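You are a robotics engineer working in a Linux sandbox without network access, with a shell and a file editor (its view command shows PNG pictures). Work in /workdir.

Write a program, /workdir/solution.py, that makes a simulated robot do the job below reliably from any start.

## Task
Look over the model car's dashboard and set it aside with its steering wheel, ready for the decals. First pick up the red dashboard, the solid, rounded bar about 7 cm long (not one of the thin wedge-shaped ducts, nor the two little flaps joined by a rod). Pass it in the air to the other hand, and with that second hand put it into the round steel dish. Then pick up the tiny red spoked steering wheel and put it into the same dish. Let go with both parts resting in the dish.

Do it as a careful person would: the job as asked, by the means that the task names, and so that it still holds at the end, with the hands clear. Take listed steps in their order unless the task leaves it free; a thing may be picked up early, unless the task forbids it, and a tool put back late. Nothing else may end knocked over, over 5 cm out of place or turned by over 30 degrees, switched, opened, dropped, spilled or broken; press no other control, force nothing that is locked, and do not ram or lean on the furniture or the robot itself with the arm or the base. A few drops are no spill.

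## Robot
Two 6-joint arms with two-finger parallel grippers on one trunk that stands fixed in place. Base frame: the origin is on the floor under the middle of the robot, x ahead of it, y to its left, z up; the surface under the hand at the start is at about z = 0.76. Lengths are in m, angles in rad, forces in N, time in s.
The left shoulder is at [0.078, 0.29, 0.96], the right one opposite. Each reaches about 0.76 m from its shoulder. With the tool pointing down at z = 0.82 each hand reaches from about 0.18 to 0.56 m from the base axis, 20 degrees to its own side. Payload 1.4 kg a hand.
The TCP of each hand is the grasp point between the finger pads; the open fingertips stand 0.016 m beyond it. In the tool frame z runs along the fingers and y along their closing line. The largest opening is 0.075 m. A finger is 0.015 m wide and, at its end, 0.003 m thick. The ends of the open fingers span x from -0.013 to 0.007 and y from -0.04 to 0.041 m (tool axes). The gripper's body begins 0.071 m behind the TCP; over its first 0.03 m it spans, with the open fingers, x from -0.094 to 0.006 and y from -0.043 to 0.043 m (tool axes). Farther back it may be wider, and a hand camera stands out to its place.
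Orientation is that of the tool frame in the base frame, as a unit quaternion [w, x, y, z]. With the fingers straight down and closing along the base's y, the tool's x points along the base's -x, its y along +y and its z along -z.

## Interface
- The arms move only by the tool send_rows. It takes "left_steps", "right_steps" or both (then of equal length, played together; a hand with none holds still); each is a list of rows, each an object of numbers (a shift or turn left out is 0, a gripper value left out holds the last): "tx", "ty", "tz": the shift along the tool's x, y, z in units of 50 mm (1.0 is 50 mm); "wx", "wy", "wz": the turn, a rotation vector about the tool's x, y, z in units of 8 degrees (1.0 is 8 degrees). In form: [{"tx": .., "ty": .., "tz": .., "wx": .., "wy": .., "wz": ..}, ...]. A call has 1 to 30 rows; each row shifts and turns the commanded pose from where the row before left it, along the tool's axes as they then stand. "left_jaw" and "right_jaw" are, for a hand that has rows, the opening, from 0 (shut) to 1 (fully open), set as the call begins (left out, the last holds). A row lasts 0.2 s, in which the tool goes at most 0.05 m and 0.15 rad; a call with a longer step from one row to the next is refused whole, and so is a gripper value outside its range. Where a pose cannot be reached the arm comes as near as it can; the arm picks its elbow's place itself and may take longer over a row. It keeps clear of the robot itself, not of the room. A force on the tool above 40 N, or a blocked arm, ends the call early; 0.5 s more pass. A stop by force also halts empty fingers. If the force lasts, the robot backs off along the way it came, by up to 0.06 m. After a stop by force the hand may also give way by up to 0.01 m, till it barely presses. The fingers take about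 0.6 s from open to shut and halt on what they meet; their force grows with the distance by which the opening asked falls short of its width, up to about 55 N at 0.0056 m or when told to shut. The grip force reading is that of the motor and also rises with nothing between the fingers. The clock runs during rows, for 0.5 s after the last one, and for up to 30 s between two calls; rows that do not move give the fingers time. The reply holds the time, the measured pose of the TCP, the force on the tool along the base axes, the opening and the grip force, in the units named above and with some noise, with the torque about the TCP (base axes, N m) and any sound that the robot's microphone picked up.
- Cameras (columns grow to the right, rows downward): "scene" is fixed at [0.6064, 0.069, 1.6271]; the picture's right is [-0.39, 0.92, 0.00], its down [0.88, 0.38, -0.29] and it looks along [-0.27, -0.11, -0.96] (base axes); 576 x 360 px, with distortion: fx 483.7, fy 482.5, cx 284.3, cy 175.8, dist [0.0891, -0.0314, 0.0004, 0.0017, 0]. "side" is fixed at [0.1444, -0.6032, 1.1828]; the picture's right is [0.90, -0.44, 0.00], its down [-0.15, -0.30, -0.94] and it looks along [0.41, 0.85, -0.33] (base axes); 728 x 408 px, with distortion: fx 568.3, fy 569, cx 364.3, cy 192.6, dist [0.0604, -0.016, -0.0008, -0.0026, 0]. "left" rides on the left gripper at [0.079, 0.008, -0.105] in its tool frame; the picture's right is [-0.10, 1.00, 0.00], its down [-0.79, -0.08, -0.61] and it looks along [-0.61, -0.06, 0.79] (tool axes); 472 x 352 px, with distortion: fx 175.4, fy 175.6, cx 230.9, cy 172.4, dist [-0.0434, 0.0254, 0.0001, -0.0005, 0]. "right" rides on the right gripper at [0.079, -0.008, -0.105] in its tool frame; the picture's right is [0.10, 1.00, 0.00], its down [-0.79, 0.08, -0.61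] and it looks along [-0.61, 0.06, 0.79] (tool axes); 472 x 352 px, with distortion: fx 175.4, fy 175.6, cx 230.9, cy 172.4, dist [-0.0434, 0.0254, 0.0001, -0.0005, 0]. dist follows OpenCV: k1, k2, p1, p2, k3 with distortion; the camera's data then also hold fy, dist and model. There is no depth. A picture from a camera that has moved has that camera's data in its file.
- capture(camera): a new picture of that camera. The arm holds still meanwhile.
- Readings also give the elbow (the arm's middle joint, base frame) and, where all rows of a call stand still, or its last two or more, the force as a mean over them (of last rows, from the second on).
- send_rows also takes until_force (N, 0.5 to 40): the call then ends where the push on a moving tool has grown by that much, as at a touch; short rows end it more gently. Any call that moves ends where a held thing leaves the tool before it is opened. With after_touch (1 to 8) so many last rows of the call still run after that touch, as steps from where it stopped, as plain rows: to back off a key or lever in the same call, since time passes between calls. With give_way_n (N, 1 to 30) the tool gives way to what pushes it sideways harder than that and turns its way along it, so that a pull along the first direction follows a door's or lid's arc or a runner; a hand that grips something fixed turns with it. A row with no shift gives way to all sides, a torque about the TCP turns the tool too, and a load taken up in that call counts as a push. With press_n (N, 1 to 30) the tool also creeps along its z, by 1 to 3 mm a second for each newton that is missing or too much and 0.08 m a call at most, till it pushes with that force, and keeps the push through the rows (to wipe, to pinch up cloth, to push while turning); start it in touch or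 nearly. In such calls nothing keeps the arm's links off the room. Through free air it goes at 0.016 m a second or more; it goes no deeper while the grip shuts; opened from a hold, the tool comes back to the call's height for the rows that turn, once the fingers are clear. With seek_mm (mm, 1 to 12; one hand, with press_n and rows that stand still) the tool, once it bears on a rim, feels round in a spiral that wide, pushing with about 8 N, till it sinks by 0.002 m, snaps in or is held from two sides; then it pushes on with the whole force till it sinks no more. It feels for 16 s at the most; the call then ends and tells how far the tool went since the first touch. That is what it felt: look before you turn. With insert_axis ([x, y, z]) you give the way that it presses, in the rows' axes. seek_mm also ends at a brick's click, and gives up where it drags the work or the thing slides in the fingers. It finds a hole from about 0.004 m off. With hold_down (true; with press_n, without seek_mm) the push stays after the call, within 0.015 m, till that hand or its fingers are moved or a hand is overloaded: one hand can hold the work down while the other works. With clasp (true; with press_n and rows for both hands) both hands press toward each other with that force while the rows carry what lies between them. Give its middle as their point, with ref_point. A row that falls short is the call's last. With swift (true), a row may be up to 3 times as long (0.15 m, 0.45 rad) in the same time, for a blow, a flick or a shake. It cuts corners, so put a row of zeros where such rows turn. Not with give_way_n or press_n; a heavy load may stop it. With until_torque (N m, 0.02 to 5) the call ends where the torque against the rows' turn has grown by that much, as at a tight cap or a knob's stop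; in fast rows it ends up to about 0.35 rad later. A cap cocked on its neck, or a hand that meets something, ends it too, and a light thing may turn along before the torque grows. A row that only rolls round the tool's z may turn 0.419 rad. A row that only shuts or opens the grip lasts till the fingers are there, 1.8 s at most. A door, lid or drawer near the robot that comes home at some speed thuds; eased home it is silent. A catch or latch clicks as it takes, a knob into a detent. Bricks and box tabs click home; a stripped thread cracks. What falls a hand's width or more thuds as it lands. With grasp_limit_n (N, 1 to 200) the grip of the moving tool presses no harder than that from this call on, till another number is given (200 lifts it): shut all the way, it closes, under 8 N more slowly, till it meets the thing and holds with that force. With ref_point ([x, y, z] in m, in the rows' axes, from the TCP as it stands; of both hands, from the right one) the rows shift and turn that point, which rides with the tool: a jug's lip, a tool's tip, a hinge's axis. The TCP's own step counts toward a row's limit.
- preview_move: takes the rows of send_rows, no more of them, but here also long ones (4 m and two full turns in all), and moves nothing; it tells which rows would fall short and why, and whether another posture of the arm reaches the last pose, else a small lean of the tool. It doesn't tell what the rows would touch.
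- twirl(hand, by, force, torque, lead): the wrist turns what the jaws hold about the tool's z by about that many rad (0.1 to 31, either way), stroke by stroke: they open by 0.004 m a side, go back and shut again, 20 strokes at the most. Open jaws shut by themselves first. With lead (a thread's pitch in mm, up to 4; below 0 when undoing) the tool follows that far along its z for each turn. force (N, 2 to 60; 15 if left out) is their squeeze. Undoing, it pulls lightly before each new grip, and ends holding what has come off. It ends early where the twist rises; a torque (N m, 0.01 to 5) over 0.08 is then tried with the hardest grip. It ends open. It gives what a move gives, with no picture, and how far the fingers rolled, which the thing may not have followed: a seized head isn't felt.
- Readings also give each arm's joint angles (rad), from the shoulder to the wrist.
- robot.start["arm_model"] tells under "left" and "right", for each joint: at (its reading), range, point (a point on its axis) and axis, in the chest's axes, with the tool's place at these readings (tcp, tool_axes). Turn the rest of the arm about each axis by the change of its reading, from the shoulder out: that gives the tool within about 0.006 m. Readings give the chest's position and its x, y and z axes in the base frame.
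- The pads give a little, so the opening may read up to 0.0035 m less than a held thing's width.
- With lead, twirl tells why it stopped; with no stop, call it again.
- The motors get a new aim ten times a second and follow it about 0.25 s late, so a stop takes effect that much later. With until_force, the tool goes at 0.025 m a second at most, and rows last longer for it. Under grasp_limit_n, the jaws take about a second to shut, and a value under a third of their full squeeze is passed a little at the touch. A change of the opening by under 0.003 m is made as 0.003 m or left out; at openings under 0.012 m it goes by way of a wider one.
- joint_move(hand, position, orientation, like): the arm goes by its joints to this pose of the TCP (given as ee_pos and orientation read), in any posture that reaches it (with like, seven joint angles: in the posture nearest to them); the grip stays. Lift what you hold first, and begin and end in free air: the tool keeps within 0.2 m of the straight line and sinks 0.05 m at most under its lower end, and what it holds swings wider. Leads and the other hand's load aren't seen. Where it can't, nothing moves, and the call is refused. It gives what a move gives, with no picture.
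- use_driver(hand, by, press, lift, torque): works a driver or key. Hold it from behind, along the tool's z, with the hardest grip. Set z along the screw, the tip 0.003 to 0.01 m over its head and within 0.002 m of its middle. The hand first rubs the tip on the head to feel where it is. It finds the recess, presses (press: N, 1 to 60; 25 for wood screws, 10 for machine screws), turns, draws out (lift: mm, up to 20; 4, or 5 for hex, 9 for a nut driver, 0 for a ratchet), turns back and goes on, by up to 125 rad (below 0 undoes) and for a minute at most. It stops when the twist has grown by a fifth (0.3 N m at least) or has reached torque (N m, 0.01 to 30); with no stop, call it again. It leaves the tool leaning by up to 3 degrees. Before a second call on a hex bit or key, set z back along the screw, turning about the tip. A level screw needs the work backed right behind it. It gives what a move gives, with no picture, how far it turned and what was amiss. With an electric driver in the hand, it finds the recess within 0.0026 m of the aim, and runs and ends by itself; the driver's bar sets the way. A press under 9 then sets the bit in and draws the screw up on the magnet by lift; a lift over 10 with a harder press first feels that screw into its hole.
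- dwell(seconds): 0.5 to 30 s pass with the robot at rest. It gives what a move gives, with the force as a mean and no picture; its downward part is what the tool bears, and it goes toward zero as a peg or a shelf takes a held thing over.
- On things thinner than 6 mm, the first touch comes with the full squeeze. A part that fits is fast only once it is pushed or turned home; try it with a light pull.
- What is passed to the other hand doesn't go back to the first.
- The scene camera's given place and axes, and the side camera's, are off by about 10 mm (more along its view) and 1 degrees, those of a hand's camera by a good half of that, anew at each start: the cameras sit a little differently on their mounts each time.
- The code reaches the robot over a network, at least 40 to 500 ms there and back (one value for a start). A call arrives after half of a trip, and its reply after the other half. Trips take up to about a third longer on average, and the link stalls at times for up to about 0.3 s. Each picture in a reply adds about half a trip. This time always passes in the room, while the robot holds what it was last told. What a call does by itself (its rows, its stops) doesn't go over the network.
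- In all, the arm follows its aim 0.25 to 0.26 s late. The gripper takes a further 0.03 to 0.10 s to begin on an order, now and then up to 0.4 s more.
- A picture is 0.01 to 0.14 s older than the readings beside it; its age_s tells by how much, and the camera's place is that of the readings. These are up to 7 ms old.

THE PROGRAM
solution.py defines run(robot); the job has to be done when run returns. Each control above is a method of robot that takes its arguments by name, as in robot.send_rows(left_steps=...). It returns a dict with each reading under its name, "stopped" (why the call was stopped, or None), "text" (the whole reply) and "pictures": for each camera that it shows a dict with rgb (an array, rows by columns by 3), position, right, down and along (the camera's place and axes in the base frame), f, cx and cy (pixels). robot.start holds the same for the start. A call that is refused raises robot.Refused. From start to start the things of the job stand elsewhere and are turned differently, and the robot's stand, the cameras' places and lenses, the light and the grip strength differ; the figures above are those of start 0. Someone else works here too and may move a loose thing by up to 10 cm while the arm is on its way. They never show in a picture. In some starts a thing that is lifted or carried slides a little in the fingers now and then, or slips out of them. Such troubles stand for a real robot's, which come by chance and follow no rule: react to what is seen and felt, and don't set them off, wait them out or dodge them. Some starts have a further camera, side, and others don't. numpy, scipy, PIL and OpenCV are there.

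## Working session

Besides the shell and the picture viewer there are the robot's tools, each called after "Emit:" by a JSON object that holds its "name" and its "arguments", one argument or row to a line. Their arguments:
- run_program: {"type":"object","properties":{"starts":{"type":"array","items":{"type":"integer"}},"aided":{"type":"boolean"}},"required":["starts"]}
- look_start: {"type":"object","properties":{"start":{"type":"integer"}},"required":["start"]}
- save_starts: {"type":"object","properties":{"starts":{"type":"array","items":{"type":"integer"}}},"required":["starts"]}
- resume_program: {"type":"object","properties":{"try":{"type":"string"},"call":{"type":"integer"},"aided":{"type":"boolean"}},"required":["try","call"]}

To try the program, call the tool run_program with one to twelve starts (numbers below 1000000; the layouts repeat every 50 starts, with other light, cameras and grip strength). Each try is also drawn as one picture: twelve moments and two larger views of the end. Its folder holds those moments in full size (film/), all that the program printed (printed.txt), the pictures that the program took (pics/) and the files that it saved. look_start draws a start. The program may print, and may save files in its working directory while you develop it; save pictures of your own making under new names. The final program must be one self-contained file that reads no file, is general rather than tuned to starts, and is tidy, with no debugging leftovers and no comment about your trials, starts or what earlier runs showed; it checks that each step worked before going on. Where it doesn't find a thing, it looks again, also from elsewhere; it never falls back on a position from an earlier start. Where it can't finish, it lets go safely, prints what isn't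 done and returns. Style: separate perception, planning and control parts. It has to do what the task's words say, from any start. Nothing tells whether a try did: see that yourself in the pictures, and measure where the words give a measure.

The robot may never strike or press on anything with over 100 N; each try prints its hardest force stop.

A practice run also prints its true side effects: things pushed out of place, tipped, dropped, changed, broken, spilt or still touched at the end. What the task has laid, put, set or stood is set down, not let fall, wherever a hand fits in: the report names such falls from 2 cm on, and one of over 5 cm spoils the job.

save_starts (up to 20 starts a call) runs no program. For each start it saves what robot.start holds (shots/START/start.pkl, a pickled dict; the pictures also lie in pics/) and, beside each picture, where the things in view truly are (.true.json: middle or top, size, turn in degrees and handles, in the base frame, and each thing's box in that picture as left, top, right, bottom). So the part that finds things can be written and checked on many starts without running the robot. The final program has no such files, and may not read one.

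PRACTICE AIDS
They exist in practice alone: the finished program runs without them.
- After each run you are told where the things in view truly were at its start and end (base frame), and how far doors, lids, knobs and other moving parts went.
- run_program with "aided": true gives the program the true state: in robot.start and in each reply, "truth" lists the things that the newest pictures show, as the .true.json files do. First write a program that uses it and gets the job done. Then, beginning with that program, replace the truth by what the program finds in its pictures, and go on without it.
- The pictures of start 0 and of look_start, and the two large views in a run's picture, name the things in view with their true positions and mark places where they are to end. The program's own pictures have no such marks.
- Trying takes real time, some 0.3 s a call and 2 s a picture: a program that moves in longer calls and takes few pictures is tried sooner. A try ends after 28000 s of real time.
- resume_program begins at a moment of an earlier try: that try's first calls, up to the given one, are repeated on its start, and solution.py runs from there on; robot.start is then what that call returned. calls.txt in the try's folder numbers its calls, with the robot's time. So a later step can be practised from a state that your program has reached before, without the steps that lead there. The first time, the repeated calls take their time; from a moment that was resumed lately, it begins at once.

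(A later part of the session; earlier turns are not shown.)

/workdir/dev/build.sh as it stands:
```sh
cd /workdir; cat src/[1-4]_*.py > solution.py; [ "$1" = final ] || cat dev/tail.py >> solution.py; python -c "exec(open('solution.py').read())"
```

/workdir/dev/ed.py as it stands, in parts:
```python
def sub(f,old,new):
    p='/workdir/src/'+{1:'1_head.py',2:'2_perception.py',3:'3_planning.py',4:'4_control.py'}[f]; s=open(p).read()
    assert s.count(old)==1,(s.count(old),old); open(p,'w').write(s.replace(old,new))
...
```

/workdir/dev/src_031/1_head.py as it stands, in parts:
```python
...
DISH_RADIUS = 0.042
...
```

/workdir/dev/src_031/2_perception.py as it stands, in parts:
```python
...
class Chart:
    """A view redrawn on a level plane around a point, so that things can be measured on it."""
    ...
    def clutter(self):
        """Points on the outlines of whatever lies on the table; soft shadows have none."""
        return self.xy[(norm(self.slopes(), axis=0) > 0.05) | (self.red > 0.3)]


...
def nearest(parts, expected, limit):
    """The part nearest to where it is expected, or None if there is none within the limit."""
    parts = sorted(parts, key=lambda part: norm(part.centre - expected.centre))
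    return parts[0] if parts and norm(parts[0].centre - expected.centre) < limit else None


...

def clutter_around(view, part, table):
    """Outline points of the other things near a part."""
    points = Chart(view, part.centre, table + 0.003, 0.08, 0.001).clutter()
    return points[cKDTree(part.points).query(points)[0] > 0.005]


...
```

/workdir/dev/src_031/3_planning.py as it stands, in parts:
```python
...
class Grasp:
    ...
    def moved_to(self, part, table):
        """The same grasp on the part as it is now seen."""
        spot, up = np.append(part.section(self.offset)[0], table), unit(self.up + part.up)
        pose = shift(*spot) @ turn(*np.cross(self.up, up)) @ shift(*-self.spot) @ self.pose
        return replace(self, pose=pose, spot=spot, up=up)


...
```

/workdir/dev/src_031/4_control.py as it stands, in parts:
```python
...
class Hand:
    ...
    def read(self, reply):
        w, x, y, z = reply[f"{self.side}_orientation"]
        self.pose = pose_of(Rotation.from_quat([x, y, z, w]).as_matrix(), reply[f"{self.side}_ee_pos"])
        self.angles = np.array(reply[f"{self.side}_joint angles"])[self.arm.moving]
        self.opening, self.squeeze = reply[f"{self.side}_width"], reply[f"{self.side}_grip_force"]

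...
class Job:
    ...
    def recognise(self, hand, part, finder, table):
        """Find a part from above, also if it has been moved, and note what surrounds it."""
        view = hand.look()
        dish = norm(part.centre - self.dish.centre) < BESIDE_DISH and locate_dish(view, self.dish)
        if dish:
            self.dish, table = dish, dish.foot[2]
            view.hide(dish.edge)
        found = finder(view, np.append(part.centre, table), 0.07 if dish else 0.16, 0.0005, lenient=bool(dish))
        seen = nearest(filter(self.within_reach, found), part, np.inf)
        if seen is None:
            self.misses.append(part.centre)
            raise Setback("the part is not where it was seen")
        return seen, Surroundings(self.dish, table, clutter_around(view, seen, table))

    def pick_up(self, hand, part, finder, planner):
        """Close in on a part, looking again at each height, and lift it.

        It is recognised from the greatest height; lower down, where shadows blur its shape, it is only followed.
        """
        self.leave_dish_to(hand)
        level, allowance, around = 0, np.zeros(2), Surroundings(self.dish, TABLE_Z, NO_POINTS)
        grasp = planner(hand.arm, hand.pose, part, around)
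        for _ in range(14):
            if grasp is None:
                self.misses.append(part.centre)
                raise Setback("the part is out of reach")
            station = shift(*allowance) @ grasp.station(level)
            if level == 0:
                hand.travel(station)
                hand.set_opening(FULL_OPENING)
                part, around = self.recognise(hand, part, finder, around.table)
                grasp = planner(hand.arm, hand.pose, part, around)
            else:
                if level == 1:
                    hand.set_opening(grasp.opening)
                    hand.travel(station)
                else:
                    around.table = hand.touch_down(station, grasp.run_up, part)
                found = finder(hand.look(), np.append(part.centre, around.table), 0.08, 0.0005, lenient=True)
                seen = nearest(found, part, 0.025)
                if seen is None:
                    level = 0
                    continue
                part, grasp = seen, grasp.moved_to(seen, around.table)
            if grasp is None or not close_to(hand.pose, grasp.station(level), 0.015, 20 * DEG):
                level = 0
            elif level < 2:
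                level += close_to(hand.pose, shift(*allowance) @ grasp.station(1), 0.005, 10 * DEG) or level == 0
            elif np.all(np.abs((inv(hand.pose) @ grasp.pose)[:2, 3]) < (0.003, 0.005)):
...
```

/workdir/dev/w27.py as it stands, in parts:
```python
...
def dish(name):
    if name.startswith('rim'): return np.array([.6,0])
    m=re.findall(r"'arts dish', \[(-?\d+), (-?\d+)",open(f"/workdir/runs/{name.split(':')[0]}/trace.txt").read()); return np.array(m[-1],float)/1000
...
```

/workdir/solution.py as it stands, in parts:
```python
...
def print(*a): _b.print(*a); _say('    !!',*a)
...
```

```bash
cd /workdir && cat dev/tr.py; cat dev/v.py; for s in 72 76 78; do echo == $s; grep -n '!!' runs/031_start$s/trace.txt | head -5; done; n=$(grep -n 'injected' runs/031_start72/trace.txt | cut -d: -f1); sed -n "$n,$((n+130))p" runs/031_start72/trace.txt | cut -c1-230
```

```text
import sys,re
# tr.py RUN FROM TO [grep]
L=open(f'runs/{sys.argv[1]}/trace.txt').read().split('\n'); a,b=int(sys.argv[2]),int(sys.argv[3]); n=0; out=[]
for l in L:
    if l[:1].isdigit(): n=int(l.split()[0])
    l=l.replace('>follow','')
    if not a<=n<=b or 'clutter_around' in l or '>holds' in l and 'stopped' not in l and 'grip' not in l: continue
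    l=re.sub(r"\('dashboard', ","D",l); l=re.sub(r"\('arts dish', ","S",l); l=re.sub(r"\('ing wheel', ","W",l)
    l=re.sub(r'(Grasp\(.*?\]\]).*\)\), ([-\d.]+), \[.*',r'\1 cost \2',l); l=re.sub(r' -?\d+ L16 mis[\d.]+','',l)
    l=re.sub(r' +',' ',l).replace('[ ','[').replace(', ',' ').replace('. ',' ').replace('.]',']').replace('.0 ',' ')
    l=re.sub(r'^(\d+) [\d.]+ (\S*>)?',r'\1 ',l); l=re.sub(r' g [\d.]+ *$','',l)
    if 'creep' not in l: l=re.sub(r' F \[.*?\]','',l)
    if out and len(l.split())>2 and l[:1].isdigit() and out[-1][:1].isdigit() and l.split()[1:3]==out[-1].split()[1:3] and 'stopped' not in out[-1] and len(sys.argv)<6: out.pop()
    if len(sys.argv)<5 or re.search(sys.argv[4],l): out.append(l[:190])
print('\n'.join(out))
exec(open('/workdir/dev/lib.py').read())
R=Run('runs/'+sys.argv[1]); ims=[]
for i in map(int,sys.argv[2:]):
    v=R.view(i); im=np.ascontiguousarray(v.rgb[...,::-1]); im=cv2.resize(im,(472,352)); cv2.putText(im,str(i),(5,20),0,.7,(0,255,255),2); ims.append(im)
while len(ims)%3: ims.append(0*ims[0])
cv2.imwrite('dev/m.png',np.vstack([np.hstack(ims[i:i+3]) for i in range(0,len(ims),3)]))
== 72
209:    !! injected 0.05460614305892647 229.15599567630022
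211:    !! Setback: test drop beside the rim.
369:    !! Setback: the fingers could not be set around the part.
505:    !! Setback: the fingers could not be set around the part.
658:    !! Setback: the fingers could not be set around the part.
== 76
216:    !! injected 0.050969349482023 247.807694552418
218:    !! Setback: test drop beside the rim.
268:    !! Setback: the steering wheel was not found.
318:    !! Setback: the steering wheel was not found.
375:    !! Setback: the part is not where it was seen.
== 78
214:    !! injected 0.053749965400439983 206.83635542231866
216:    !! Setback: test drop beside the rim.
259:    !! Setback: the part is not where it was seen.
283:    !! Setback: the part is not where it was seen.
307:    !! Setback: the part is not where it was seen.
    !! injected 0.05460614305892647 229.15599567630022
151 272.4 _l>lay_in_dish>_c>let_go>set_opening r 1 [[508.4 -70.5 803.4] ypr[130.   0. 160.]] F [1.4, 1.8, -1.9] w 30.1 g 0.1  
    !! Setback: test drop beside the rim.
152 274.4 travel>rise r 7 [[507.4 -71.5 817.7] ypr[130.   0. 160.]] F [-0.7, 0.1, -1.8] w 30.1 g 0.0  
153 278.2 inspect_dish>travel r 16 [[535.8 -52.8 846.8] ypr[114. -14. 164.]] F [-5.7, -1.0, -0.1] w 30.1 g 0.0  
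154 280.0 inspect_dish>set_opening r 1 [[535.4 -51.9 847. ] ypr[114. -14. 164.]] F [-2.8, -0.8, -0.4] w 75.0 g 0.1  
155 right [('dashboard', [553, -29, 772], 123.0, 81), ('arts dish', [549, -30, 768], -79.0, 0), ('ing wheel', [512, -58, 762], 135.0, 180)]
    locate_dish Dish([ 0.5469 -0.0279  0.7739])
    survey_dish Contents(arr(1761, 2), True, False)
    find_wheels ()
    wheels_beside ()
156 286.9 inspect_dish>travel r 30 [[526.6 -38.9 842.3] ypr[-145.   16. -179.]] F [-3.1, -2.0, -1.0] w 75.0 g 0.1  
157 293.5 inspect_dish>travel r 30 [[521.2 -23.8 846.1] ypr[ -42.  -15. -170.]] F [1.5, 0.8, -1.2] w 75.0 g 0.1  
158 294.3 inspect_dish>set_opening r 1 [[521.2 -23.8 846.2] ypr[ -42.  -15. -170.]] F [2.1, 1.3, -1.4] w 75.0 g 0.0  
159 right [('dashboard', [553, -29, 772], 123.0, 81), ('arts dish', [549, -30, 768], -79.0, 0), ('ing wheel', [512, -58, 762], 135.0, 180)]
    locate_dish Dish([ 0.5527 -0.0315  0.7798])
    survey_dish Contents(arr(1786, 2), True, False)
    find_wheels ()
    wheels_beside ()
160 301.1 park>travel r 30 [[ 295.4 -352.3  933.1] ypr[-156.    0. -177.]] F [3.3, 0.4, 0.7] w 75.0 g 0.1  
161 304.3 park>travel r 13 [[ 248.3 -418.9  948.9] ypr[ 180.    0. -180.]] F [-0.3, 0.3, -2.3] w 75.0 g 0.0  
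162 scene [('dashboard', [553, -29, 772], 123.0, 81), ('arts dish', [549, -30, 768], -79.0, 0), ('ing wheel', [512, -58, 762], 135.0, 180)]
    find_wheels (Part([  71.5 -331. ] 4 L15 mis183.7 up[-0. -0.]))
163 306.1 search>overviews>set_opening l 1 [[249.2 420.8 951.5] ypr[180.   0. 180.]] F [-0.5, 0.2, -0.6] w 74.6 g 0.0  
164 311.9 overviews>travel l 26 [[399.4 151.3 888.9] ypr[160.  10. 180.]] F [-3.4, 2.4, 0.1] w 74.6 g 0.0  
165 left [('dashboard', [553, -29, 772], 123.0, 81), ('arts dish', [549, -30, 768], -79.0, 0), ('ing wheel', [512, -58, 762], 135.0, 180)]
    find_wheels (Part([489.5 -45. ] -87 L15 mis183.8 up[1.  1.6]))
    plan_wheel_grasp Grasp([[487.3 -44.3 777.6] ypr[ 171.   25. -178.]], 0.0380, Load([[ 3.5  0.  13. ] ypr[ 0. 25.  0.]], (0.0160, 0.0160, 0.0030)), 7.4542, [ 0.4895 -0.045   0.76  ], 0.0000, [-0.0039  0.0006 -0.    ], [0.0169 0.
    plan_release ([[547.  -30.7 782. ] ypr[ 66.   9. 155.]], 0.0563)
    wheel_cost 7.5105
    plan_wheel_grasp Grasp([[489.5 -45.1 776.4] ypr[110.  -5. 180.]], 0.0380, Load([[-1.  0. 13.] ypr[ 0. -5.  0.]], (0.0160, 0.0160, 0.0030)), 2.8945, [ 0.4895 -0.045   0.76  ], 0.0000, [-0.0123  0.0338  0.    ], [0.0169 0.0271 0
    plan_release ([[550.  -33.6 782.1] ypr[ -51.   -5. -165.]], -0.6610)
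    wheel_cost 2.2335
166 319.7 park>travel l 26 [[249.  420.4 949.7] ypr[180.   0. 180.]] F [-0.8, -1.9, -1.8] w 74.6 g 0.1  
    plan_wheel_grasp Grasp([[489.5 -45.1 776.4] ypr[110.  -5. 180.]], 0.0380, Load([[-1.  0. 13.] ypr[ 0. -5.  0.]], (0.0160, 0.0160, 0.0030)), 2.8945, [ 0.4895 -0.045   0.76  ], 0.0000, [-0.0123  0.0338  0.    ], [0.0169 0.0271 0
167 326.4 pick_up>travel r 30 [[ 406.4 -174.   874.8] ypr[134.  -2. 178.]] F [-4.1, -1.6, -0.2] w 75.0 g 0.1  
168 331.2 pick_up>travel r 21 [[489.  -45.7 836.5] ypr[110.  -5. 180.]] F [-6.2, -3.0, -0.4] w 75.0 g 0.1  
169 331.9 pick_up>set_opening r 1 [[489.  -45.6 836.5] ypr[110.  -5. 180.]] F [-7.2, -3.4, -0.1] w 75.0 g 0.1  
170 right [('dashboard', [553, -29, 772], 123.0, 81), ('arts dish', [549, -30, 768], -79.0, 0), ('ing wheel', [512, -58, 762], 135.0, 180)]
    find_dishes (Dish([ 0.5397 -0.0235  0.7798]))
    locate_dish Dish([ 0.5438 -0.025   0.7743])
    find_wheels (Part([508.5 -54.5] 107 L15 mis274.8 up[-0. -0.]))
    clutter_around [[ 0.4985 -0.0285]
 [ 0.5015 -0.0445]]
    plan_wheel_grasp Grasp([[508.2 -54.7 774.3] ypr[-140.   15.  180.]], 0.0380, Load([[ 3.1  0.  13. ] ypr[ 0. 15.  0.]], (0.0160, 0.0160, 0.0030)), 5.7606, [ 0.5085 -0.0545  0.7573], 0.0000, [-0.0123 -0.0103 -0.    ], [-0. -0.  
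171 339.5 pick_up>travel r 30 [[505.2 -53.7 830.1] ypr[-147.   13.  178.]] F [7.3, 3.8, -0.6] w 75.0 g 0.0  
172 341.7 pick_up>travel r 8 [[506.8 -54.1 830.7] ypr[-140.   15.  180.]] F [3.7, 1.4, -0.1] w 75.0 g 0.0  
173 343.5 pick_up>travel r 6 [[507.1 -55.  831.6] ypr[-140.   15.  180.]] F [3.7, 1.8, -1.9] w 75.0 g 0.1  
174 344.2 pick_up>set_opening r 1 [[507.1 -55.  831.7] ypr[-140.   15.  180.]] F [3.4, 1.8, -1.2] w 75.0 g 0.1  
175 right [('dashboard', [553, -29, 772], 123.0, 81), ('arts dish', [549, -30, 768], -79.0, 0), ('ing wheel', [512, -58, 762], 135.0, 180)]
    locate_dish Dish([ 0.547  -0.0316  0.774 ])
    find_wheels (Part([513.5 -59. ] -45 L15 mis274.6 up[-1.4 -1.4]))
    clutter_around arr(188, 2)
    plan_wheel_grasp Grasp([[508.4 -63.3 773.8] ypr[ -50.    0. -177.]], 0.0380, Load([[ 0.  0. 13.] ypr[0. 0. 0.]], (0.0160, 0.0160, 0.0030)), 10.6302, [ 0.5135 -0.059   0.757 ], 0.0000, [-0.0309  0.0368 -0.    ], [-0.0245 -0.024
176 351.7 pick_up>travel r 30 [[504.8 -62.9 828.5] ypr[ -50.    0. -178.]] F [3.0, 2.3, -0.7] w 75.0 g 0.0  
177 353.1 pick_up>travel r 4 [[504.8 -62.9 828.6] ypr[ -50.    0. -178.]] F [3.2, 2.6, -1.6] w 75.0 g 0.1  
178 354.9 pick_up>travel r 6 [[507.6 -63.5 831.3] ypr[ -50.    0. -177.]] F [2.0, 1.5, -1.7] w 75.0 g 0.1  
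179 355.6 pick_up>set_opening r 1 [[507.7 -63.5 831.3] ypr[ -50.    0. -177.]] F [3.6, 0.7, -1.0] w 75.0 g 0.1  
180 right [('dashboard', [553, -29, 772], 123.0, 81), ('arts dish', [549, -30, 768], -79.0, 0), ('ing wheel', [512, -58, 762], 135.0, 180)]
    locate_dish Dish([ 0.5505 -0.0328  0.7766])
    find_wheels (Part([515. -61.] -90 L15 mis274.7 up[-0. -0.]))
    clutter_around arr(54, 2)
    plan_wheel_grasp Grasp([[514.7 -61.2 776.7] ypr[-140.   15.  180.]], 0.0380, Load([[ 3.1  0.  13. ] ypr[ 0. 15.  0.]], (0.0160, 0.0160, 0.0030)), 6.4578, [ 0.515  -0.061   0.7596], 0.0000, [-0.0123 -0.0103 -0.    ], [-0. -0.  
181 362.9 pick_up>travel r 30 [[514.2 -62.  830.2] ypr[-140.   14. -180.]] F [3.6, 1.5, -0.7] w 75.0 g 0.1  
182 364.3 pick_up>travel r 4 [[514.  -61.9 830.3] ypr[-140.   14.  180.]] F [5.4, 2.6, 0.3] w 75.0 g 0.1  
183 366.1 pick_up>travel r 6 [[514.7 -61.4 834.4] ypr[-140.   15. -180.]] F [3.9, 2.8, -0.9] w 75.0 g 0.1  
184 366.8 pick_up>set_opening r 1 [[514.7 -61.4 834.4] ypr[-140.   15. -180.]] F [4.0, 2.8, 0.3] w 75.0 g 0.1  
185 right [('dashboard', [553, -29, 772], 123.0, 81), ('arts dish', [549, -30, 768], -79.0, 0), ('ing wheel', [512, -58, 762], 135.0, 180)]
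    locate_dish Dish([ 0.5477 -0.0339  0.7738])
    find_wheels (Part([514.  -60.5] -68 L15 mis274.6 up[-0.9 -1.2]))
    clutter_around arr(163, 2)
    plan_wheel_grasp Grasp([[509.1 -64.5 773.6] ypr[ -50.   -5. -178.]], 0.0380, Load([[-1.  0. 13.] ypr[ 0. -5.  0.]], (0.0160, 0.0160, 0.0030)), 11.2193, [ 0.514  -0.0605  0.7568], 0.0000, [-0.0308  0.0368 -0.    ], [-0.0163 -0.
186 374.4 pick_up>travel r 30 [[507.7 -64.1 829.4] ypr[ -50.   -5. -179.]] F [6.5, 3.8, -0.1] w 75.0 g 0.1  
187 376.2 pick_up>travel r 6 [[508.2 -64.8 831.5] ypr[ -50.   -5. -179.]] F [6.0, 4.0, 0.5] w 75.0 g 0.1  
188 376.9 pick_up>set_opening r 1 [[508.2 -64.8 831.6] ypr[ -50.   -5. -179.]] F [5.3, 3.5, -0.1] w 75.0 g 0.2  
189 right [('dashboard', [553, -29, 772], 123.0, 81), ('arts dish', [549, -30, 768], -79.0, 0), ('ing wheel', [512, -58, 762], 135.0, 180)]
    locate_dish Dish([ 0.5502 -0.0326  0.7772])
    find_wheels (Part([514.5 -61. ] 90 L15 mis274.9 up[-0. -0.]))
    clutter_around arr(60, 2)
    plan_wheel_grasp Grasp([[512.3 -58.9 777.2] ypr[-140.   15.  180.]], 0.0380, Load([[ 3.1  0.  13. ] ypr[ 0. 15.  0.]], (0.0160, 0.0160, 0.0030)), 7.1612, [ 0.5145 -0.061   0.7602], 0.0000, [-0.0123 -0.0103 -0.    ], [-0. -0.  
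190 384.3 pick_up>travel r 30 [[511.3 -59.9 832.2] ypr[-140.   15.  180.]] F [5.9, 3.6, -0.1] w 75.0 g 0.1  
191 386.1 pick_up>travel r 6 [[512.1 -58.9 835.3] ypr[-140.   15.  180.]] F [4.6, 2.5, -1.1] w 75.0 g 0.0  
192 386.8 pick_up>set_opening r 1 [[512.1 -58.9 835.4] ypr[-140.   15.  180.]] F [4.3, 2.9, -0.5] w 75.0 g 0.1  
193 right [('dashboard', [553, -29, 772], 123.0, 81), ('arts dish', [549, -30, 768], -79.0, 0), ('ing wheel', [512, -58, 762], 135.0, 180)]
    locate_dish Dish([ 0.5478 -0.0337  0.7741])
    find_wheels (Part([514.5 -60.5] 109 L15 mis274.9 up[-1.3 -0.9]))
    clutter_around arr(146, 2)
    plan_wheel_grasp Grasp([[509.6 -64.5 773.9] ypr[ -50.   -5. -178.]], 0.0380, Load([[-1.  0. 13.] ypr[ 0. -5.  0.]], (0.0160, 0.0160, 0.0030)), 10.9815, [ 0.5145 -0.0605  0.7571], 0.0000, [-0.0308  0.0368 -0.    ], [-0.0222 -0.
194 394.3 pick_up>travel r 30 [[507.5 -64.7 829.3] ypr[ -50.   -5. -179.]] F [5.4, 5.2, -0.7] w 75.0 g 0.0  
195 396.1 pick_up>travel r 6 [[507.  -65.8 830.5] ypr[ -50.   -5. -179.]] F [-1.0, -1.5, -1.8] w 75.0 g 0.0  
196 397.9 pick_up>travel r 6 [[509.5 -64.7 835.1] ypr[ -50.   -5. -179.]] F [-1.0, -0.8, -1.1] w 75.0 g 0.0  
197 398.6 pick_up>set_opening r 1 [[509.6 -64.6 835.2] ypr[ -50.   -5. -179.]] F [-0.3, -0.5, -1.8] w 75.0 g 0.1  
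198 right [('dashboard', [553, -29, 772], 123.0, 81), ('arts dish', [549, -30, 768], -79.0, 0), ('ing wheel', [512, -58, 762], 135.0, 180)]
    locate_dish Dish([ 0.55   -0.0324  0.7766])
    find_wheels (Part([514. -61.] -75 L15 mis274.9 up[-0. -0.]))
    clutter_around arr(49, 2)
    plan_wheel_grasp Grasp([[513.7 -61.2 776.6] ypr[-140.   15.  180.]], 0.0380, Load([[ 3.1  0.  13. ] ypr[ 0. 15.  0.]], (0.0160, 0.0160, 0.0030)), 7.8810, [ 0.514  -0.061   0.7596], 0.0000, [-0.0123 -0.0103 -0.    ], [-0. -0.  
199 405.9 pick_up>travel r 30 [[514.  -60.6 832.7] ypr[-140.   15. -180.]] F [6.4, 3.9, -0.2] w 75.0 g 0.1  
200 407.7 pick_up>travel r 6 [[514.5 -61.1 834.5] ypr[-140.   15. -180.]] F [5.6, 3.6, -0.7] w 75.0 g 0.1  
201 408.5 pick_up>set_opening r 1 [[514.5 -61.1 834.6] ypr[-140.   15. -180.]] F [6.3, 3.7, 0.2] w 75.0 g 0.0  
202 right [('dashboard', [553, -29, 772], 123.0, 81), ('arts dish', [549, -30, 768], -79.0, 0), ('ing wheel', [512, -58, 762], 135.0, 180)]
    locate_dish Dish([ 0.5478 -0.0346  0.7741])
    find_wheels (Part([514.  -61.5] -90 L15 mis274.7 up[-2.1 -1.7]))
    clutter_around arr(148, 2)
    plan_wheel_grasp Grasp([[508.9 -65.8 773.9] ypr[ -50.    0. -177.]], 0.0380, Load([[ 0.  0. 13.] ypr[0. 0. 0.]], (0.0160, 0.0160, 0.0030)), 10.2355, [ 0.514  -0.0615  0.7571], 0.0000, [-0.0309  0.0368 -0.    ], [-0.0358 -0.030
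203 416.0 pick_up>travel r 30 [[507.8 -64.8 829.8] ypr[ -50.    0. -177.]] F [5.0, 2.7, -1.0] w 75.0 g 0.1  
204 417.3 pick_up>travel r 4 [[507.1 -65.3 830. ] ypr[ -50.    0. -177.]] F [5.3, 3.2, -0.4] w 75.0 g 0.0  
205 419.1 pick_up>travel r 6 [[507.5 -66.  831.8] ypr[ -50.   -0. -177.]] F [2.2, 1.5, -1.3] w 75.0 g 0.1  
206 419.9 pick_up>set_opening r 1 [[507.5 -65.9 831.8] ypr[ -50.   -0. -177.]] F [3.6, 1.5, -1.6] w 75.0 g 0.1  
207 right [('dashboard', [553, -29, 772], 123.0, 81), ('arts dish', [549, -30, 768], -79.0, 0), ('ing wheel', [512, -58, 762], 135.0, 180)]
    locate_dish Dish([ 0.5499 -0.0321  0.7768])
    find_wheels (Part([514.5 -60. ] 109 L15 mis274.9 up[-0. -0.]))
    clutter_around arr(61, 2)
    plan_wheel_grasp Grasp([[514.2 -60.2 776.8] ypr[-140.   15.  180.]], 0.0380, Load([[ 3.1  0.  13. ] ypr[ 0. 15.  0.]], (0.0160, 0.0160, 0.0030)), 7.8987, [ 0.5145 -0.06    0.7598], 0.0000, [-0.0123 -0.0103 -0.    ], [-0. -0.  
208 427.1 pick_up>travel r 30 [[513.2 -61.1 829.8] ypr[-140.   14.  180.]] F [0.9, 0.6, -1.9] w 75.0 g 0.0  
209 428.5 pick_up>travel r 4 [[513.1 -61.  830. ] ypr[-140.   14.  180.]] F [3.5, 2.1, -1.4] w 75.0 g 0.0  
210 430.3 pick_up>travel r 6 [[514.6 -60.2 834.1] ypr[-140.   15.  180.]] F [2.6, 1.0, -1.2] w 75.0 g 0.1  
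211 431.0 pick_up>set_opening r 1 [[514.6 -60.2 834.2] ypr[-140.   15.  180.]] F [2.6, 1.6, -1.2] w 75.0 g 0.2  
212 right [('dashboard', [553, -29, 772], 123.0, 81), ('arts dish', [549, -30, 768], -79.0, 0), ('ing wheel', [512, -58, 762], 135.0, 180)]
    locate_dish Dish([ 0.548  -0.0342  0.7742])
    find_wheels (Part([514.5 -61. ] -75 L15 mis274.9 up[-2.5 -1.1]))
    clutter_around arr(165, 2)
    plan_wheel_grasp Grasp([[509.3 -65.2 774.3] ypr[ -50.   -5. -177.]], 0.0380, Load([[-1.  0. 13.] ypr[ 0. -5.  0.]], (0.0160, 0.0160, 0.0030)), 11.0506, [ 0.5145 -0.061   0.7572], 0.0000, [-0.0307  0.0369 -0.    ], [-0.0442 -0.
213 438.6 pick_up>travel r 30 [[507.2 -64.7 830. ] ypr[ -50.   -5. -177.]] F [4.9, 3.4, -1.0] w 75.0 g 0.0  
214 440.3 pick_up>travel r 6 [[507.5 -66.2 831.7] ypr[ -50.   -5. -178.]] F [0.4, -0.5, -2.1] w 75.0 g 0.0  
215 441.9 pick_up>travel r 5 [[510.3 -64.9 835.5] ypr[ -50.   -5. -177.]] F [3.0, 2.7, -1.1] w 75.0 g 0.0  
216 442.7 pick_up>set_opening r 1 [[510.3 -64.9 835.6] ypr[ -50.   -5. -177.]] F [4.6, 2.3, -1.6] w 75.0 g 0.0  
217 right [('dashboard', [553, -29, 772], 123.0, 81), ('arts dish', [549, -30, 768], -79.0, 0), ('ing wheel', [512, -58, 762], 135.0, 180)]
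    locate_dish Dish([ 0.5503 -0.0328  0.7769])
    find_wheels (Part([514.5 -61. ] -84 L15 mis274.8 up[-0. -0.]))
    clutter_around arr(23, 2)
```

```bash
cd /workdir && for s in 76 78; do echo == $s; c=$(grep -A1 'injected' runs/031_start$s/trace.txt | tail -1 | cut -d' ' -f1); python dev/tr.py 031_start$s $((c-2)) $((c+26)) | grep -v 'plan_\|_cost' | cut -c1-160; done
```

```text
== 76
159 _c r 6 [[526.2 -174.6 799.7] ypr[-151 14 174]] w 16.8
 !! injected 0.050969349482023 247.807694552418
160 set_opening r 1 [[526.1 -174.1 799.8] ypr[-151 15 174]] w 29.6
 !! Setback: test drop beside the rim.
161 rise r 7 [[524 -175.2 816.2] ypr[-151 14 174]] w 29.6
162 travel r 29 [[532.5 -109.1 850.5] ypr[-62 -15 -175]] w 29.6
163 set_opening r 1 [[532.4 -109 850.4] ypr[-62 -15 -175]] w 75
164 right [D[558 -124 775] -59 91) S[551 -121 768] 172 0) W[529 -160 768] -22 82)]
 locate_dish Dish([0.5529 -0.1295 0.7761])
 survey_dish Contents(arr(2029 2) True False)
 find_wheels (Part([647.9 -190 ] -90 L15 mis274.9 up[-0 -0]))
 wheels_beside ()
165 travel r 19 [[517.8 -109.6 841.8] ypr[-96 -14 -155]] w 75
166 set_opening r 1 [[517.8 -109.5 841.8] ypr[-96 -14 -155]] w 75
167 right [D[558 -124 775] -59 91) S[551 -121 768] 172 0) W[529 -160 768] -22 82)]
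 locate_dish Dish([0.5517 -0.1297 0.7754])
 survey_dish Contents(arr(2389 2) True False)
 find_wheels ()
 wheels_beside ()
169 travel r 8 [[248.7 -418.9 950.7] ypr[180 -0 -180]] w 75
170 scene [D[558 -124 775] -59 91) S[551 -121 768] 172 0) W[529 -160 768] -22 82)]
 find_wheels (Part([860.5 -71 ] -45 L15 mis183.8 up[-0 -0]))
171 set_opening l 1 [[248.6 421.1 951.1] ypr[180 1 180]] w 74.8
172 travel l 27 [[397.9 151.7 888.1] ypr[160 10 180]] w 74.8
173 left [D[558 -124 775] -59 91) S[551 -121 768] 172 0) W[529 -160 768] -22 82)]
 find_wheels ()
174 travel l 26 [[459.7 20.2 889.7] ypr[145 10 180]] w 74.8
175 left [D[558 -124 775] -59 91) S[551 -121 768] 172 0) W[529 -160 768] -22 82)]
 find_wheels ()
176 travel l 27 [[299.9 47.6 891.3] ypr[134 10 -179]] w 74.8
177 left [D[558 -124 775] -59 91) S[551 -121 768] 172 0) W[529 -160 768] -22 82)]
 find_wheels ()
178 travel l 25 [[417.7 319.7 889 ] ypr[-175 10 180]] w 74.8
179 left [D[558 -124 775] -59 91) S[551 -121 768] 172 0) W[529 -160 768] -22 82)]
 find_wheels ()
180 travel l 21 [[248.9 419.8 949.4] ypr[-180 0 180]] w 74.8
181 set_opening r 1 [[249.7 -419.8 952 ] ypr[180 0 -180]] w 75
182 travel r 26 [[399.1 -149.9 889.5] ypr[-160 9 -180]] w 75
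183 right [D[558 -124 775] -59 91) S[551 -121 768] 172 0) W[529 -160 768] -22 82)]
 find_wheels ()
184 travel r 25 [[459.4 -21.9 889.7] ypr[-145 10 -180]] w 75
185 right [D[558 -124 775] -59 91) S[551 -121 768] 172 0) W[529 -160 768] -22 82)]
 find_wheels ()
186 travel r 27 [[302 -48.9 893.9] ypr[-135 10 180]] w 75
== 78
155 _c r 5 [[530.6 -57.7 803.7] ypr[-175 25 169]] w 16.6
 !! injected 0.053749965400439983 206.83635542231866
156 set_opening r 1 [[530 -57.4 803.4] ypr[-175 25 169]] w 29.6
 !! Setback: test drop beside the rim.
157 rise r 7 [[528.5 -59 816.1] ypr[-175 25 169]] w 29.6
158 travel r 30 [[567.7 -54.5 845.5] ypr[104 -14 164]] w 29.6
159 set_opening r 1 [[567.8 -54.4 845.6] ypr[104 -14 164]] w 75
160 right [D[587 -31 773] 107 17) S[588 -32 768] 151 0) W[544 -44 768] 114 100)]
 locate_dish Dish([0.5878 -0.0305 0.7723])
 survey_dish Contents(arr(3508 2) True False)
 find_wheels ()
 wheels_beside ()
162 travel r 30 [[552.5 -30.8 841.8] ypr[-55 -14 -159]] w 75
163 set_opening r 1 [[552.5 -30.8 841.8] ypr[-55 -14 -159]] w 75
164 right [D[587 -31 773] 107 17) S[588 -32 768] 151 0) W[544 -44 768] 114 100)]
 locate_dish Dish([0.5897 -0.0367 0.7816])
 survey_dish Contents(arr(2824 2) True False)
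 find_wheels ()
 wheels_beside ()
166 travel r 12 [[247.1 -419.4 948.3] ypr[180 0 -180]] w 75
167 scene [D[587 -31 773] 107 17) S[588 -32 768] 151 0) W[544 -44 768] 114 100)]
 find_wheels ()
168 set_opening l 1 [[250.5 420.2 951.5] ypr[-180 0 180]] w 75
169 travel l 26 [[398.7 150.7 888.4] ypr[160 10 180]] w 75
170 left [D[587 -31 773] 107 17) S[588 -32 768] 151 0) W[544 -44 768] 114 100)]
 find_wheels ()
171 travel l 26 [[461.3 18.7 891.1] ypr[145 10 180]] w 75
172 left [D[587 -31 773] 107 17) S[588 -32 768] 151 0) W[544 -44 768] 114 100)]
 find_wheels (Part([544 -50] 121 L15 mis183.8 up[-0 -0]))
174 travel l 11 [[248.6 419 950.4] ypr[-180 0 180]] w 75
176 travel r 9 [[542.2 -53.9 836.5] ypr[-160 25 180]] w 75
177 set_opening r 1 [[542.2 -53.9 836.5] ypr[-160 25 180]] w 75
178 right [D[587 -31 773] 107 17) S[588 -32 768] 151 0) W[544 -44 768] 114 100)]
 locate_dish Dish([0.584 -0.0338 0.7724])
 find_wheels (Part([550.5 -39.5] -90 L15 mis274.9 up[1.2 -9.3]))
 !! Setback: the part is not where it was seen.
180 travel r 5 [[566.2 -57.6 839.1] ypr[104 -14 165]] w 75
181 set_opening r 1 [[566.2 -57.6 839.2] ypr[104 -14 165]] w 75
182 right [D[587 -31 773] 107 17) S[588 -32 768] 151 0) W[544 -44 768] 114 100)]
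 locate_dish Dish([0.5883 -0.0306 0.773 ])
 survey_dish Contents(arr(3552 2) True False)
 find_wheels (Part([550.8 -41.1] -90 L15 mis274.9 up[-0 -0]))
 wheels_beside (Part([550.8 -41.1] -90 L15 mis274.9 up[-0 -0]))
```

View /workdir/runs/031_start76/film.png

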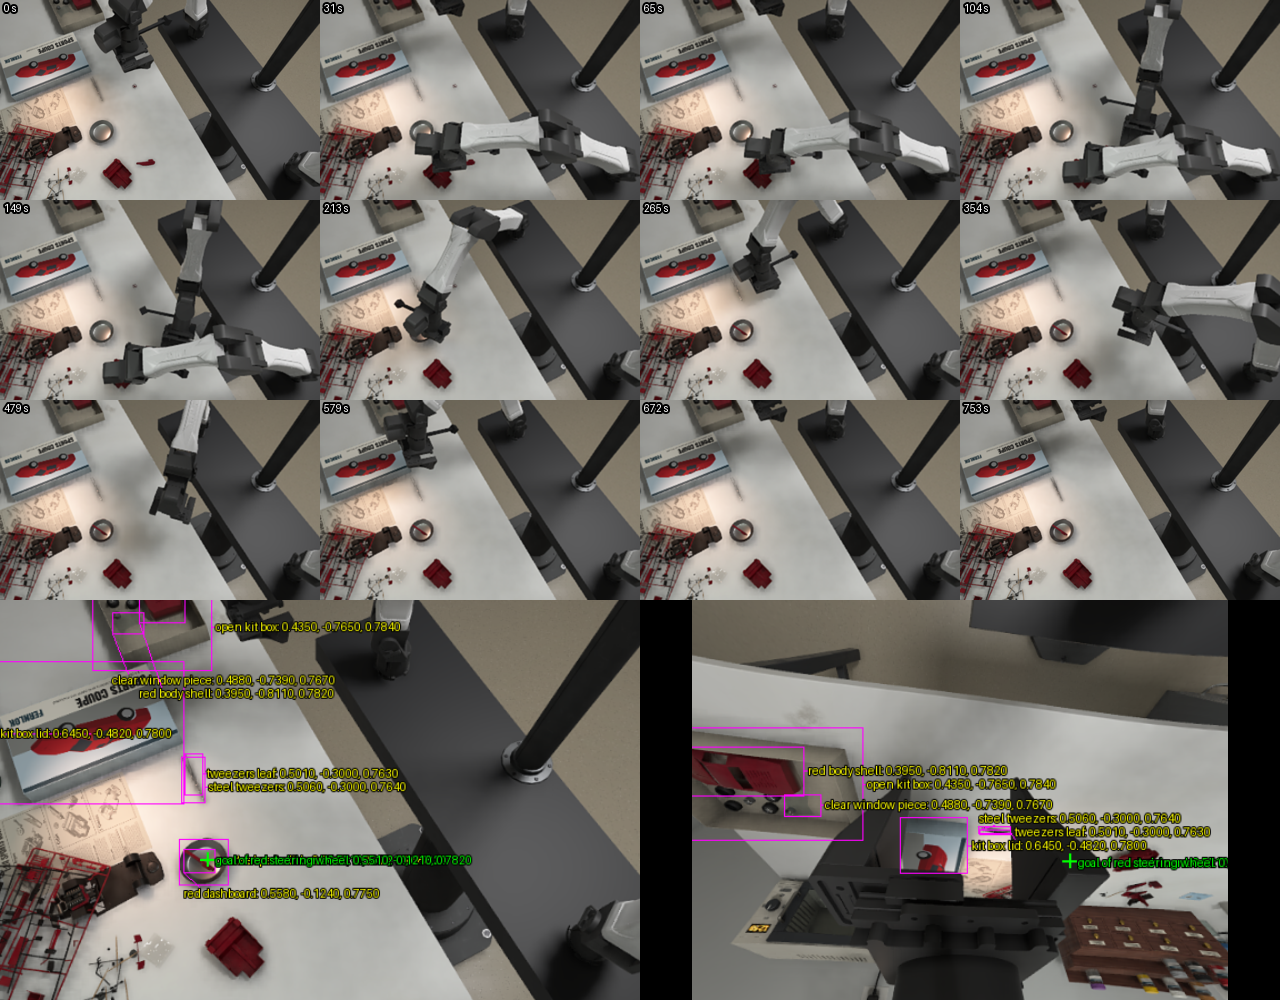

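```bash
cd /workdir && cat dev/ed.py && python - <<'E'
exec(open('/workdir/dev/ed.py').read())
sub(2,'''def clutter_around(view, part, table):
    """Outline points of the other things near a part."""
    points = Chart(view, part.centre, table + 0.003, 0.08, 0.001).clutter()
    return points[cKDTree(part.points).query(points)[0] > 0.005]
''','''def clutter_around(view, part, dish, table):
    """Outline points of the things near a part, other than itself and the dish."""
    points = Chart(view, part.centre, table + 0.003, 0.08, 0.001).clutter()
    return points[(cKDTree(part.points).query(points)[0] > 0.005) & (norm(points - dish.centre, axis=1) > DISH_RADIUS)]
''')
sub(4,'clutter_around(view, seen, table))','clutter_around(view, seen, self.dish, table))')
sub(4,'''        It is recognised from the greatest height; lower down, where shadows blur its shape, it is only followed.
        """''','''        It is recognised from the greatest height; lower down, where shadows blur its shape, it is only followed.
        Each view may favour another grasp, so the third plan for a part that stays put is kept.
        """''')
sub(4,'''        grasp = planner(hand.arm, hand.pose, part, around)
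        for _ in range(14):''','''        grasp, plans = planner(hand.arm, hand.pose, part, around), 0
        for _ in range(14):''')
sub(4,'''                part, around = self.recognise(hand, part, finder, around.table)
                grasp = planner(hand.arm, hand.pose, part, around)
''','''                seen, around = self.recognise(hand, part, finder, around.table)
                part, plans = seen, plans + 1 if nearest([seen], part, 0.012) else 1
                grasp = planner(hand.arm, hand.pose, part, around) if plans <= 3 else grasp.moved_to(part, around.table)
''')
sub(4,'''                seen = nearest(found, part, 0.025)
''','''                seen, plans = nearest(found, part, 0.025), 0
''')
E
sed -n '/def recognise/,/def sight_handover/p' src/4_control.py; awk 'length>120' src/*.py; cat dev/shim.py
```

```text
def sub(f,old,new):
    p='/workdir/src/'+{1:'1_head.py',2:'2_perception.py',3:'3_planning.py',4:'4_control.py'}[f]; s=open(p).read()
    assert s.count(old)==1,(s.count(old),old); open(p,'w').write(s.replace(old,new))
def between(f,a,b,new):
    p='/workdir/src/'+{1:'1_head.py',2:'2_perception.py',3:'3_planning.py',4:'4_control.py'}[f]; s=open(p).read()
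    assert s.count(a)==1,(s.count(a),a); i=s.index(a); j=s.index(b,i) if b else len(s); open(p,'w').write(s[:i]+new+s[j:])
    def recognise(self, hand, part, finder, table):
        """Find a part from above, also if it has been moved, and note what surrounds it."""
        view = hand.look()
        dish = norm(part.centre - self.dish.centre) < BESIDE_DISH and locate_dish(view, self.dish)
        if dish:
            self.dish, table = dish, dish.foot[2]
            view.hide(dish.edge)
        found = finder(view, np.append(part.centre, table), 0.07 if dish else 0.16, 0.0005, lenient=bool(dish))
        seen = nearest(filter(self.within_reach, found), part, np.inf)
        if seen is None:
            self.misses.append(part.centre)
            raise Setback("the part is not where it was seen")
        return seen, Surroundings(self.dish, table, clutter_around(view, seen, self.dish, table))

    def pick_up(self, hand, part, finder, planner):
        """Close in on a part, looking again at each height, and lift it.

        It is recognised from the greatest height; lower down, where shadows blur its shape, it is only followed.
        Each view may favour another grasp, so the third plan for a part that stays put is kept.
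        """
        self.leave_dish_to(hand)
        level, allowance, around = 0, np.zeros(2), Surroundings(self.dish, TABLE_Z, NO_POINTS)
        grasp, plans = planner(hand.arm, hand.pose, part, around), 0
        for _ in range(14):
            if grasp is None:
                self.misses.append(part.centre)
                raise Setback("the part is out of reach")
            station = shift(*allowance) @ grasp.station(level)
            if level == 0:
                hand.travel(station)
                hand.set_opening(FULL_OPENING)
                seen, around = self.recognise(hand, part, finder, around.table)
                part, plans = seen, plans + 1 if nearest([seen], part, 0.012) else 1
                grasp = planner(hand.arm, hand.pose, part, around) if plans <= 3 else grasp.moved_to(part, around.table)
            else:
                if level == 1:
                    hand.set_opening(grasp.opening)
                    hand.travel(station)
                else:
                    around.table = hand.touch_down(station, grasp.run_up, part)
                found = finder(hand.look(), np.append(part.centre, around.table), 0.08, 0.0005, lenient=True)
                seen, plans = nearest(found, part, 0.025), 0
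                if seen is None:
                    level = 0
                    continue
                part, grasp = seen, grasp.moved_to(seen, around.table)
            if grasp is None or not close_to(hand.pose, grasp.station(level), 0.015, 20 * DEG):
                level = 0
            elif level < 2:
                level += close_to(hand.pose, shift(*allowance) @ grasp.station(1), 0.005, 10 * DEG) or level == 0
            elif np.all(np.abs((inv(hand.pose) @ grasp.pose)[:2, 3]) < (0.003, 0.005)):
                return hand.lift(grasp.load, around.table)
            else:
                level, allowance = 1, allowance + np.clip((grasp.pose - hand.pose)[:2, 3] / 2, -0.003, 0.003)
        raise Setback("the fingers could not be set around the part")

    def sight_handover(self, side, measure):
# usage: python dev/shim.py RUN CALL  -> appends a resume shim to solution.py
exec(open('/workdir/dev/lib.py').read())
run,call=sys.argv[1],int(sys.argv[2]); R=Run('runs/'+run); s=R.L[0][2]
aim={h:tool(s,h) for h in('left','right')}; last={}
import os
more=os.environ.get('MORE','').split(); more=pickle.load(open(f'runs/{more[0]}/log.pkl','rb'))[1:int(more[1])+1] if more else []
for n,k,o in R.L[:call+1]+more:
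    last.update({a:b for a,b in o.items() if a not in('pictures','truth','text')})
    for h in aim:
        for r in k.get(h+'_steps',[]):
            aim[h]=aim[h]@shift(*np.array([r['tx'],r['ty'],r['tz']])*.05)@turn(*np.array([r['wx'],r['wy'],r['wz']])*8*DEG)
        if k.get(h+'_steps') and o['stopped']: aim[h]=tool(o,h)
pics={c:{a:np.asarray(b).tolist() for a,b in p.items() if a!='rgb'} for c,p in s['pictures'].items()}
open('/workdir/solution.py','a').write(f'''
_LAST={last!r}; _S={ {a:b for a,b in s.items() if a not in('pictures','truth','text')}!r}; _S['pictures']={pics!r}
for _p in _S['pictures'].values(): _p['rgb']=np.ones((20,20,3),np.uint8)
_AIM={ {h:a.tolist() for h,a in aim.items()}!r}; _M={ {h:a.tolist() for h,a in R.mount.items()}!r}
_ji=Job.__init__
def _j(self,robot):
    robot.start=_S; _ji(self,robot)
    for h in self.hands: h.read(_LAST); h.aim=np.array(_AIM[h.side]); h.mount=np.array(_M[h.side])
    {sys.argv[3] if len(sys.argv)>3 else ''}
Job.__init__=_j
''')
```

```bash
cd /workdir && python - <<'E'
exec(open('/workdir/dev/ed.py').read())
sub(4,'''                part, plans = seen, plans + 1 if nearest([seen], part, 0.012) else 1
                grasp = planner(hand.arm, hand.pose, part, around) if plans <= 3 else grasp.moved_to(part, around.table)
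''','''                plans = plans + 1 if norm(seen.centre - part.centre) < 0.012 else 1
                grasp = planner(hand.arm, hand.pose, seen, around) if plans <= 3 else grasp.moved_to(seen, around.table)
''')
sub(4,'''                seen, plans = nearest(found, part, 0.025), 0
                if seen is None:
                    level = 0
                    continue
                part, grasp = seen, grasp.moved_to(seen, around.table)
''','''                seen = nearest(found, part, 0.025)
                if seen is None:
                    level = plans = 0
                    continue
                grasp, plans = grasp.moved_to(seen, around.table), 0
            part = seen
''')
E
sed -n '/def pick_up/,/def sight_handover/p' src/4_control.py; awk 'length>120' src/*.py
sh dev/build.sh && python dev/shim.py 031_start72 152 "self.first,self.second=self.hands; self.passed=self.wheel_sought=self.wheel_lifted=True; self.dish=Dish(np.array([.548,-.03,.777])); self.hand_at_dish=self.hands[1]" && python -c "exec(open('solution.py').read())" && grep -n '^ *15[0-3]\b' runs/031_start72/calls.txt | cut -c1-150
```

```text
    def pick_up(self, hand, part, finder, planner):
        """Close in on a part, looking again at each height, and lift it.

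        It is recognised from the greatest height; lower down, where shadows blur its shape, it is only followed.
        Each view may favour another grasp, so the third plan for a part that stays put is kept.
        """
        self.leave_dish_to(hand)
        level, allowance, around = 0, np.zeros(2), Surroundings(self.dish, TABLE_Z, NO_POINTS)
        grasp, plans = planner(hand.arm, hand.pose, part, around), 0
        for _ in range(14):
            if grasp is None:
                self.misses.append(part.centre)
                raise Setback("the part is out of reach")
            station = shift(*allowance) @ grasp.station(level)
            if level == 0:
                hand.travel(station)
                hand.set_opening(FULL_OPENING)
                seen, around = self.recognise(hand, part, finder, around.table)
                plans = plans + 1 if norm(seen.centre - part.centre) < 0.012 else 1
                grasp = planner(hand.arm, hand.pose, seen, around) if plans <= 3 else grasp.moved_to(seen, around.table)
            else:
                if level == 1:
                    hand.set_opening(grasp.opening)
                    hand.travel(station)
                else:
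                    around.table = hand.touch_down(station, grasp.run_up, part)
                found = finder(hand.look(), np.append(part.centre, around.table), 0.08, 0.0005, lenient=True)
                seen = nearest(found, part, 0.025)
                if seen is None:
                    level = plans = 0
                    continue
                grasp, plans = grasp.moved_to(seen, around.table), 0
            part = seen
            if grasp is None or not close_to(hand.pose, grasp.station(level), 0.015, 20 * DEG):
                level = 0
            elif level < 2:
                level += close_to(hand.pose, shift(*allowance) @ grasp.station(1), 0.005, 10 * DEG) or level == 0
            elif np.all(np.abs((inv(hand.pose) @ grasp.pose)[:2, 3]) < (0.003, 0.005)):
                return hand.lift(grasp.load, around.table)
            else:
                level, allowance = 1, allowance + np.clip((grasp.pose - hand.pose)[:2, 3] / 2, -0.003, 0.003)
        raise Setback("the fingers could not be set around the part")

    def sight_handover(self, side, measure):
150:150 271.2 s send_rows
151:151 272.4 s send_rows
152:152 274.4 s send_rows
153:153 278.2 s send_rows
```

Emit:
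{"name": "resume_program", "arguments": {
  "try": "031_start72",
  "call": 152,
  "aided": true
}}

```text
start 72: the program ran to its end; ended at 463 s after 98 calls; force stops 0; side effects: none; picture: runs/032_start72/film.png
truly, at the start (base frame, m): red dashboard middle [0.385, 0.112, 0.765], turned -168.0 degrees; steel parts dish middle [0.549, -0.031, 0.768], turned -79.0 degrees; red steering wheel middle [0.426, -0.104, 0.762], turned -167.0 degrees; steel tweezers middle [0.506, -0.25, 0.764], turned -90.0 degrees; tweezers leaf middle [0.501, -0.25, 0.763], turned to -0.0 degrees (shut 0.0, open 4.0); red cabin tub middle [0.556, 0.102, 0.771], turned -70.0 degrees; red car seat middle [0.675, 0.251, 0.771], turned -150.0 degrees; grey sanding stick middle [0.515, 0.45, 0.762], turned -86.0 degrees; small clear bag middle [0.68, 0.038, 0.763]; left-hand red intake duct middle [0.697, 0.215, 0.765], turned -52.0 degrees
truly, at the end (base frame, m): red dashboard middle [0.571, -0.011, 0.772], turned 128.0 degrees; steel parts dish middle [0.557, -0.016, 0.768], turned -84.0 degrees; red steering wheel middle [0.543, -0.016, 0.766], turned -109.0 degrees; grey sanding stick middle [0.515, 0.45, 0.762], turned -86.0 degrees; tweezers leaf middle [0.501, -0.25, 0.763], turned to -0.0 degrees (shut 0.0, open 4.0); steel tweezers middle [0.506, -0.25, 0.764], turned -90.0 degrees; open kit box middle [0.435, -0.715, 0.784], turned 180.0 degrees; red body shell middle [0.395, -0.761, 0.782], turned -92.0 degrees; clear window piece middle [0.488, -0.689, 0.767], turned -170.0 degrees; rear silver model wheel middle [0.463, -0.737, 0.767], turned -90.0 degrees; rear model tyre middle [0.463, -0.737, 0.767], turned -90.0 degrees; kit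 box lid middle [0.645, -0.432, 0.78], turned 0.0 degrees; front silver model wheel middle [0.505, -0.72, 0.765], turned -90.0 degrees; steel paint stirrer middle [0.582, 0.628, 0.761], turned 0.0 degrees
truly, parts that move: tweezers leaf turns from 0 (shut) to 4 (open) degrees: -0 at the start, -0 to -0 on the way, -0 at the end
Setback: stopped in row 5 (right hand): the held thing left the tool; the commanded pose is now the measured one.
Both parts lie in the dish.
```

```bash
cd /workdir && sh dev/build.sh final && wc -l solution.py && awk 'length>120' solution.py; python - <<'E'
import ast,re
src=open('/workdir/solution.py').read(); t=ast.parse(src)
defs=set()
for n in ast.walk(t):
    if isinstance(n,(ast.FunctionDef,ast.ClassDef)): defs.add(n.name)
    if isinstance(n,(ast.Import,ast.ImportFrom)): defs|={(a.asname or a.name) for a in n.names}
for n in t.body:
    if isinstance(n,ast.Assign): defs|={x.id for x in n.targets if isinstance(x,ast.Name)}
used={n.id for n in ast.walk(t) if isinstance(n,ast.Name) and isinstance(n.ctx,ast.Load)}|{n.attr for n in ast.walk(t) if isinstance(n,ast.Attribute)}
print('unused',defs-used)
for f in ast.walk(t):
    if isinstance(f,ast.FunctionDef):
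        st={n.id for n in ast.walk(f) if isinstance(n,ast.Name) and isinstance(n.ctx,ast.Store)}|{a.arg for a in f.args.args}
        ld={n.id for n in ast.walk(f) if isinstance(n,ast.Name) and isinstance(n.ctx,ast.Load)}
        if st-ld-{'_','self'}: print(f.name,st-ld)
print(re.findall(r'.*(?:open\(|truth|pickle|trial|debug|start \d).*',src))
E
tail -16 solution.py; cp solution.py dev/solution_033.py; sh dev/build.sh
```

```text
1456 solution.py
unused {'run', '__init__'}
[]
                except Setback as setback:
                    print(f"Setback: {setback}.")


def run(robot):
    job, setbacks = Job(robot), Counter()
    for _ in range(STEP_LIMIT):
        try:
            job.advance()
        except Setback as setback:
            print(f"Setback: {setback}.")
            setbacks[str(setback)] += 1
        if not job.undone() or REPEAT_LIMIT in setbacks.values():
            break
    job.finish()
    print(f"Not done: {'; '.join(job.undone())}." if job.undone() else "Both parts lie in the dish.")
```

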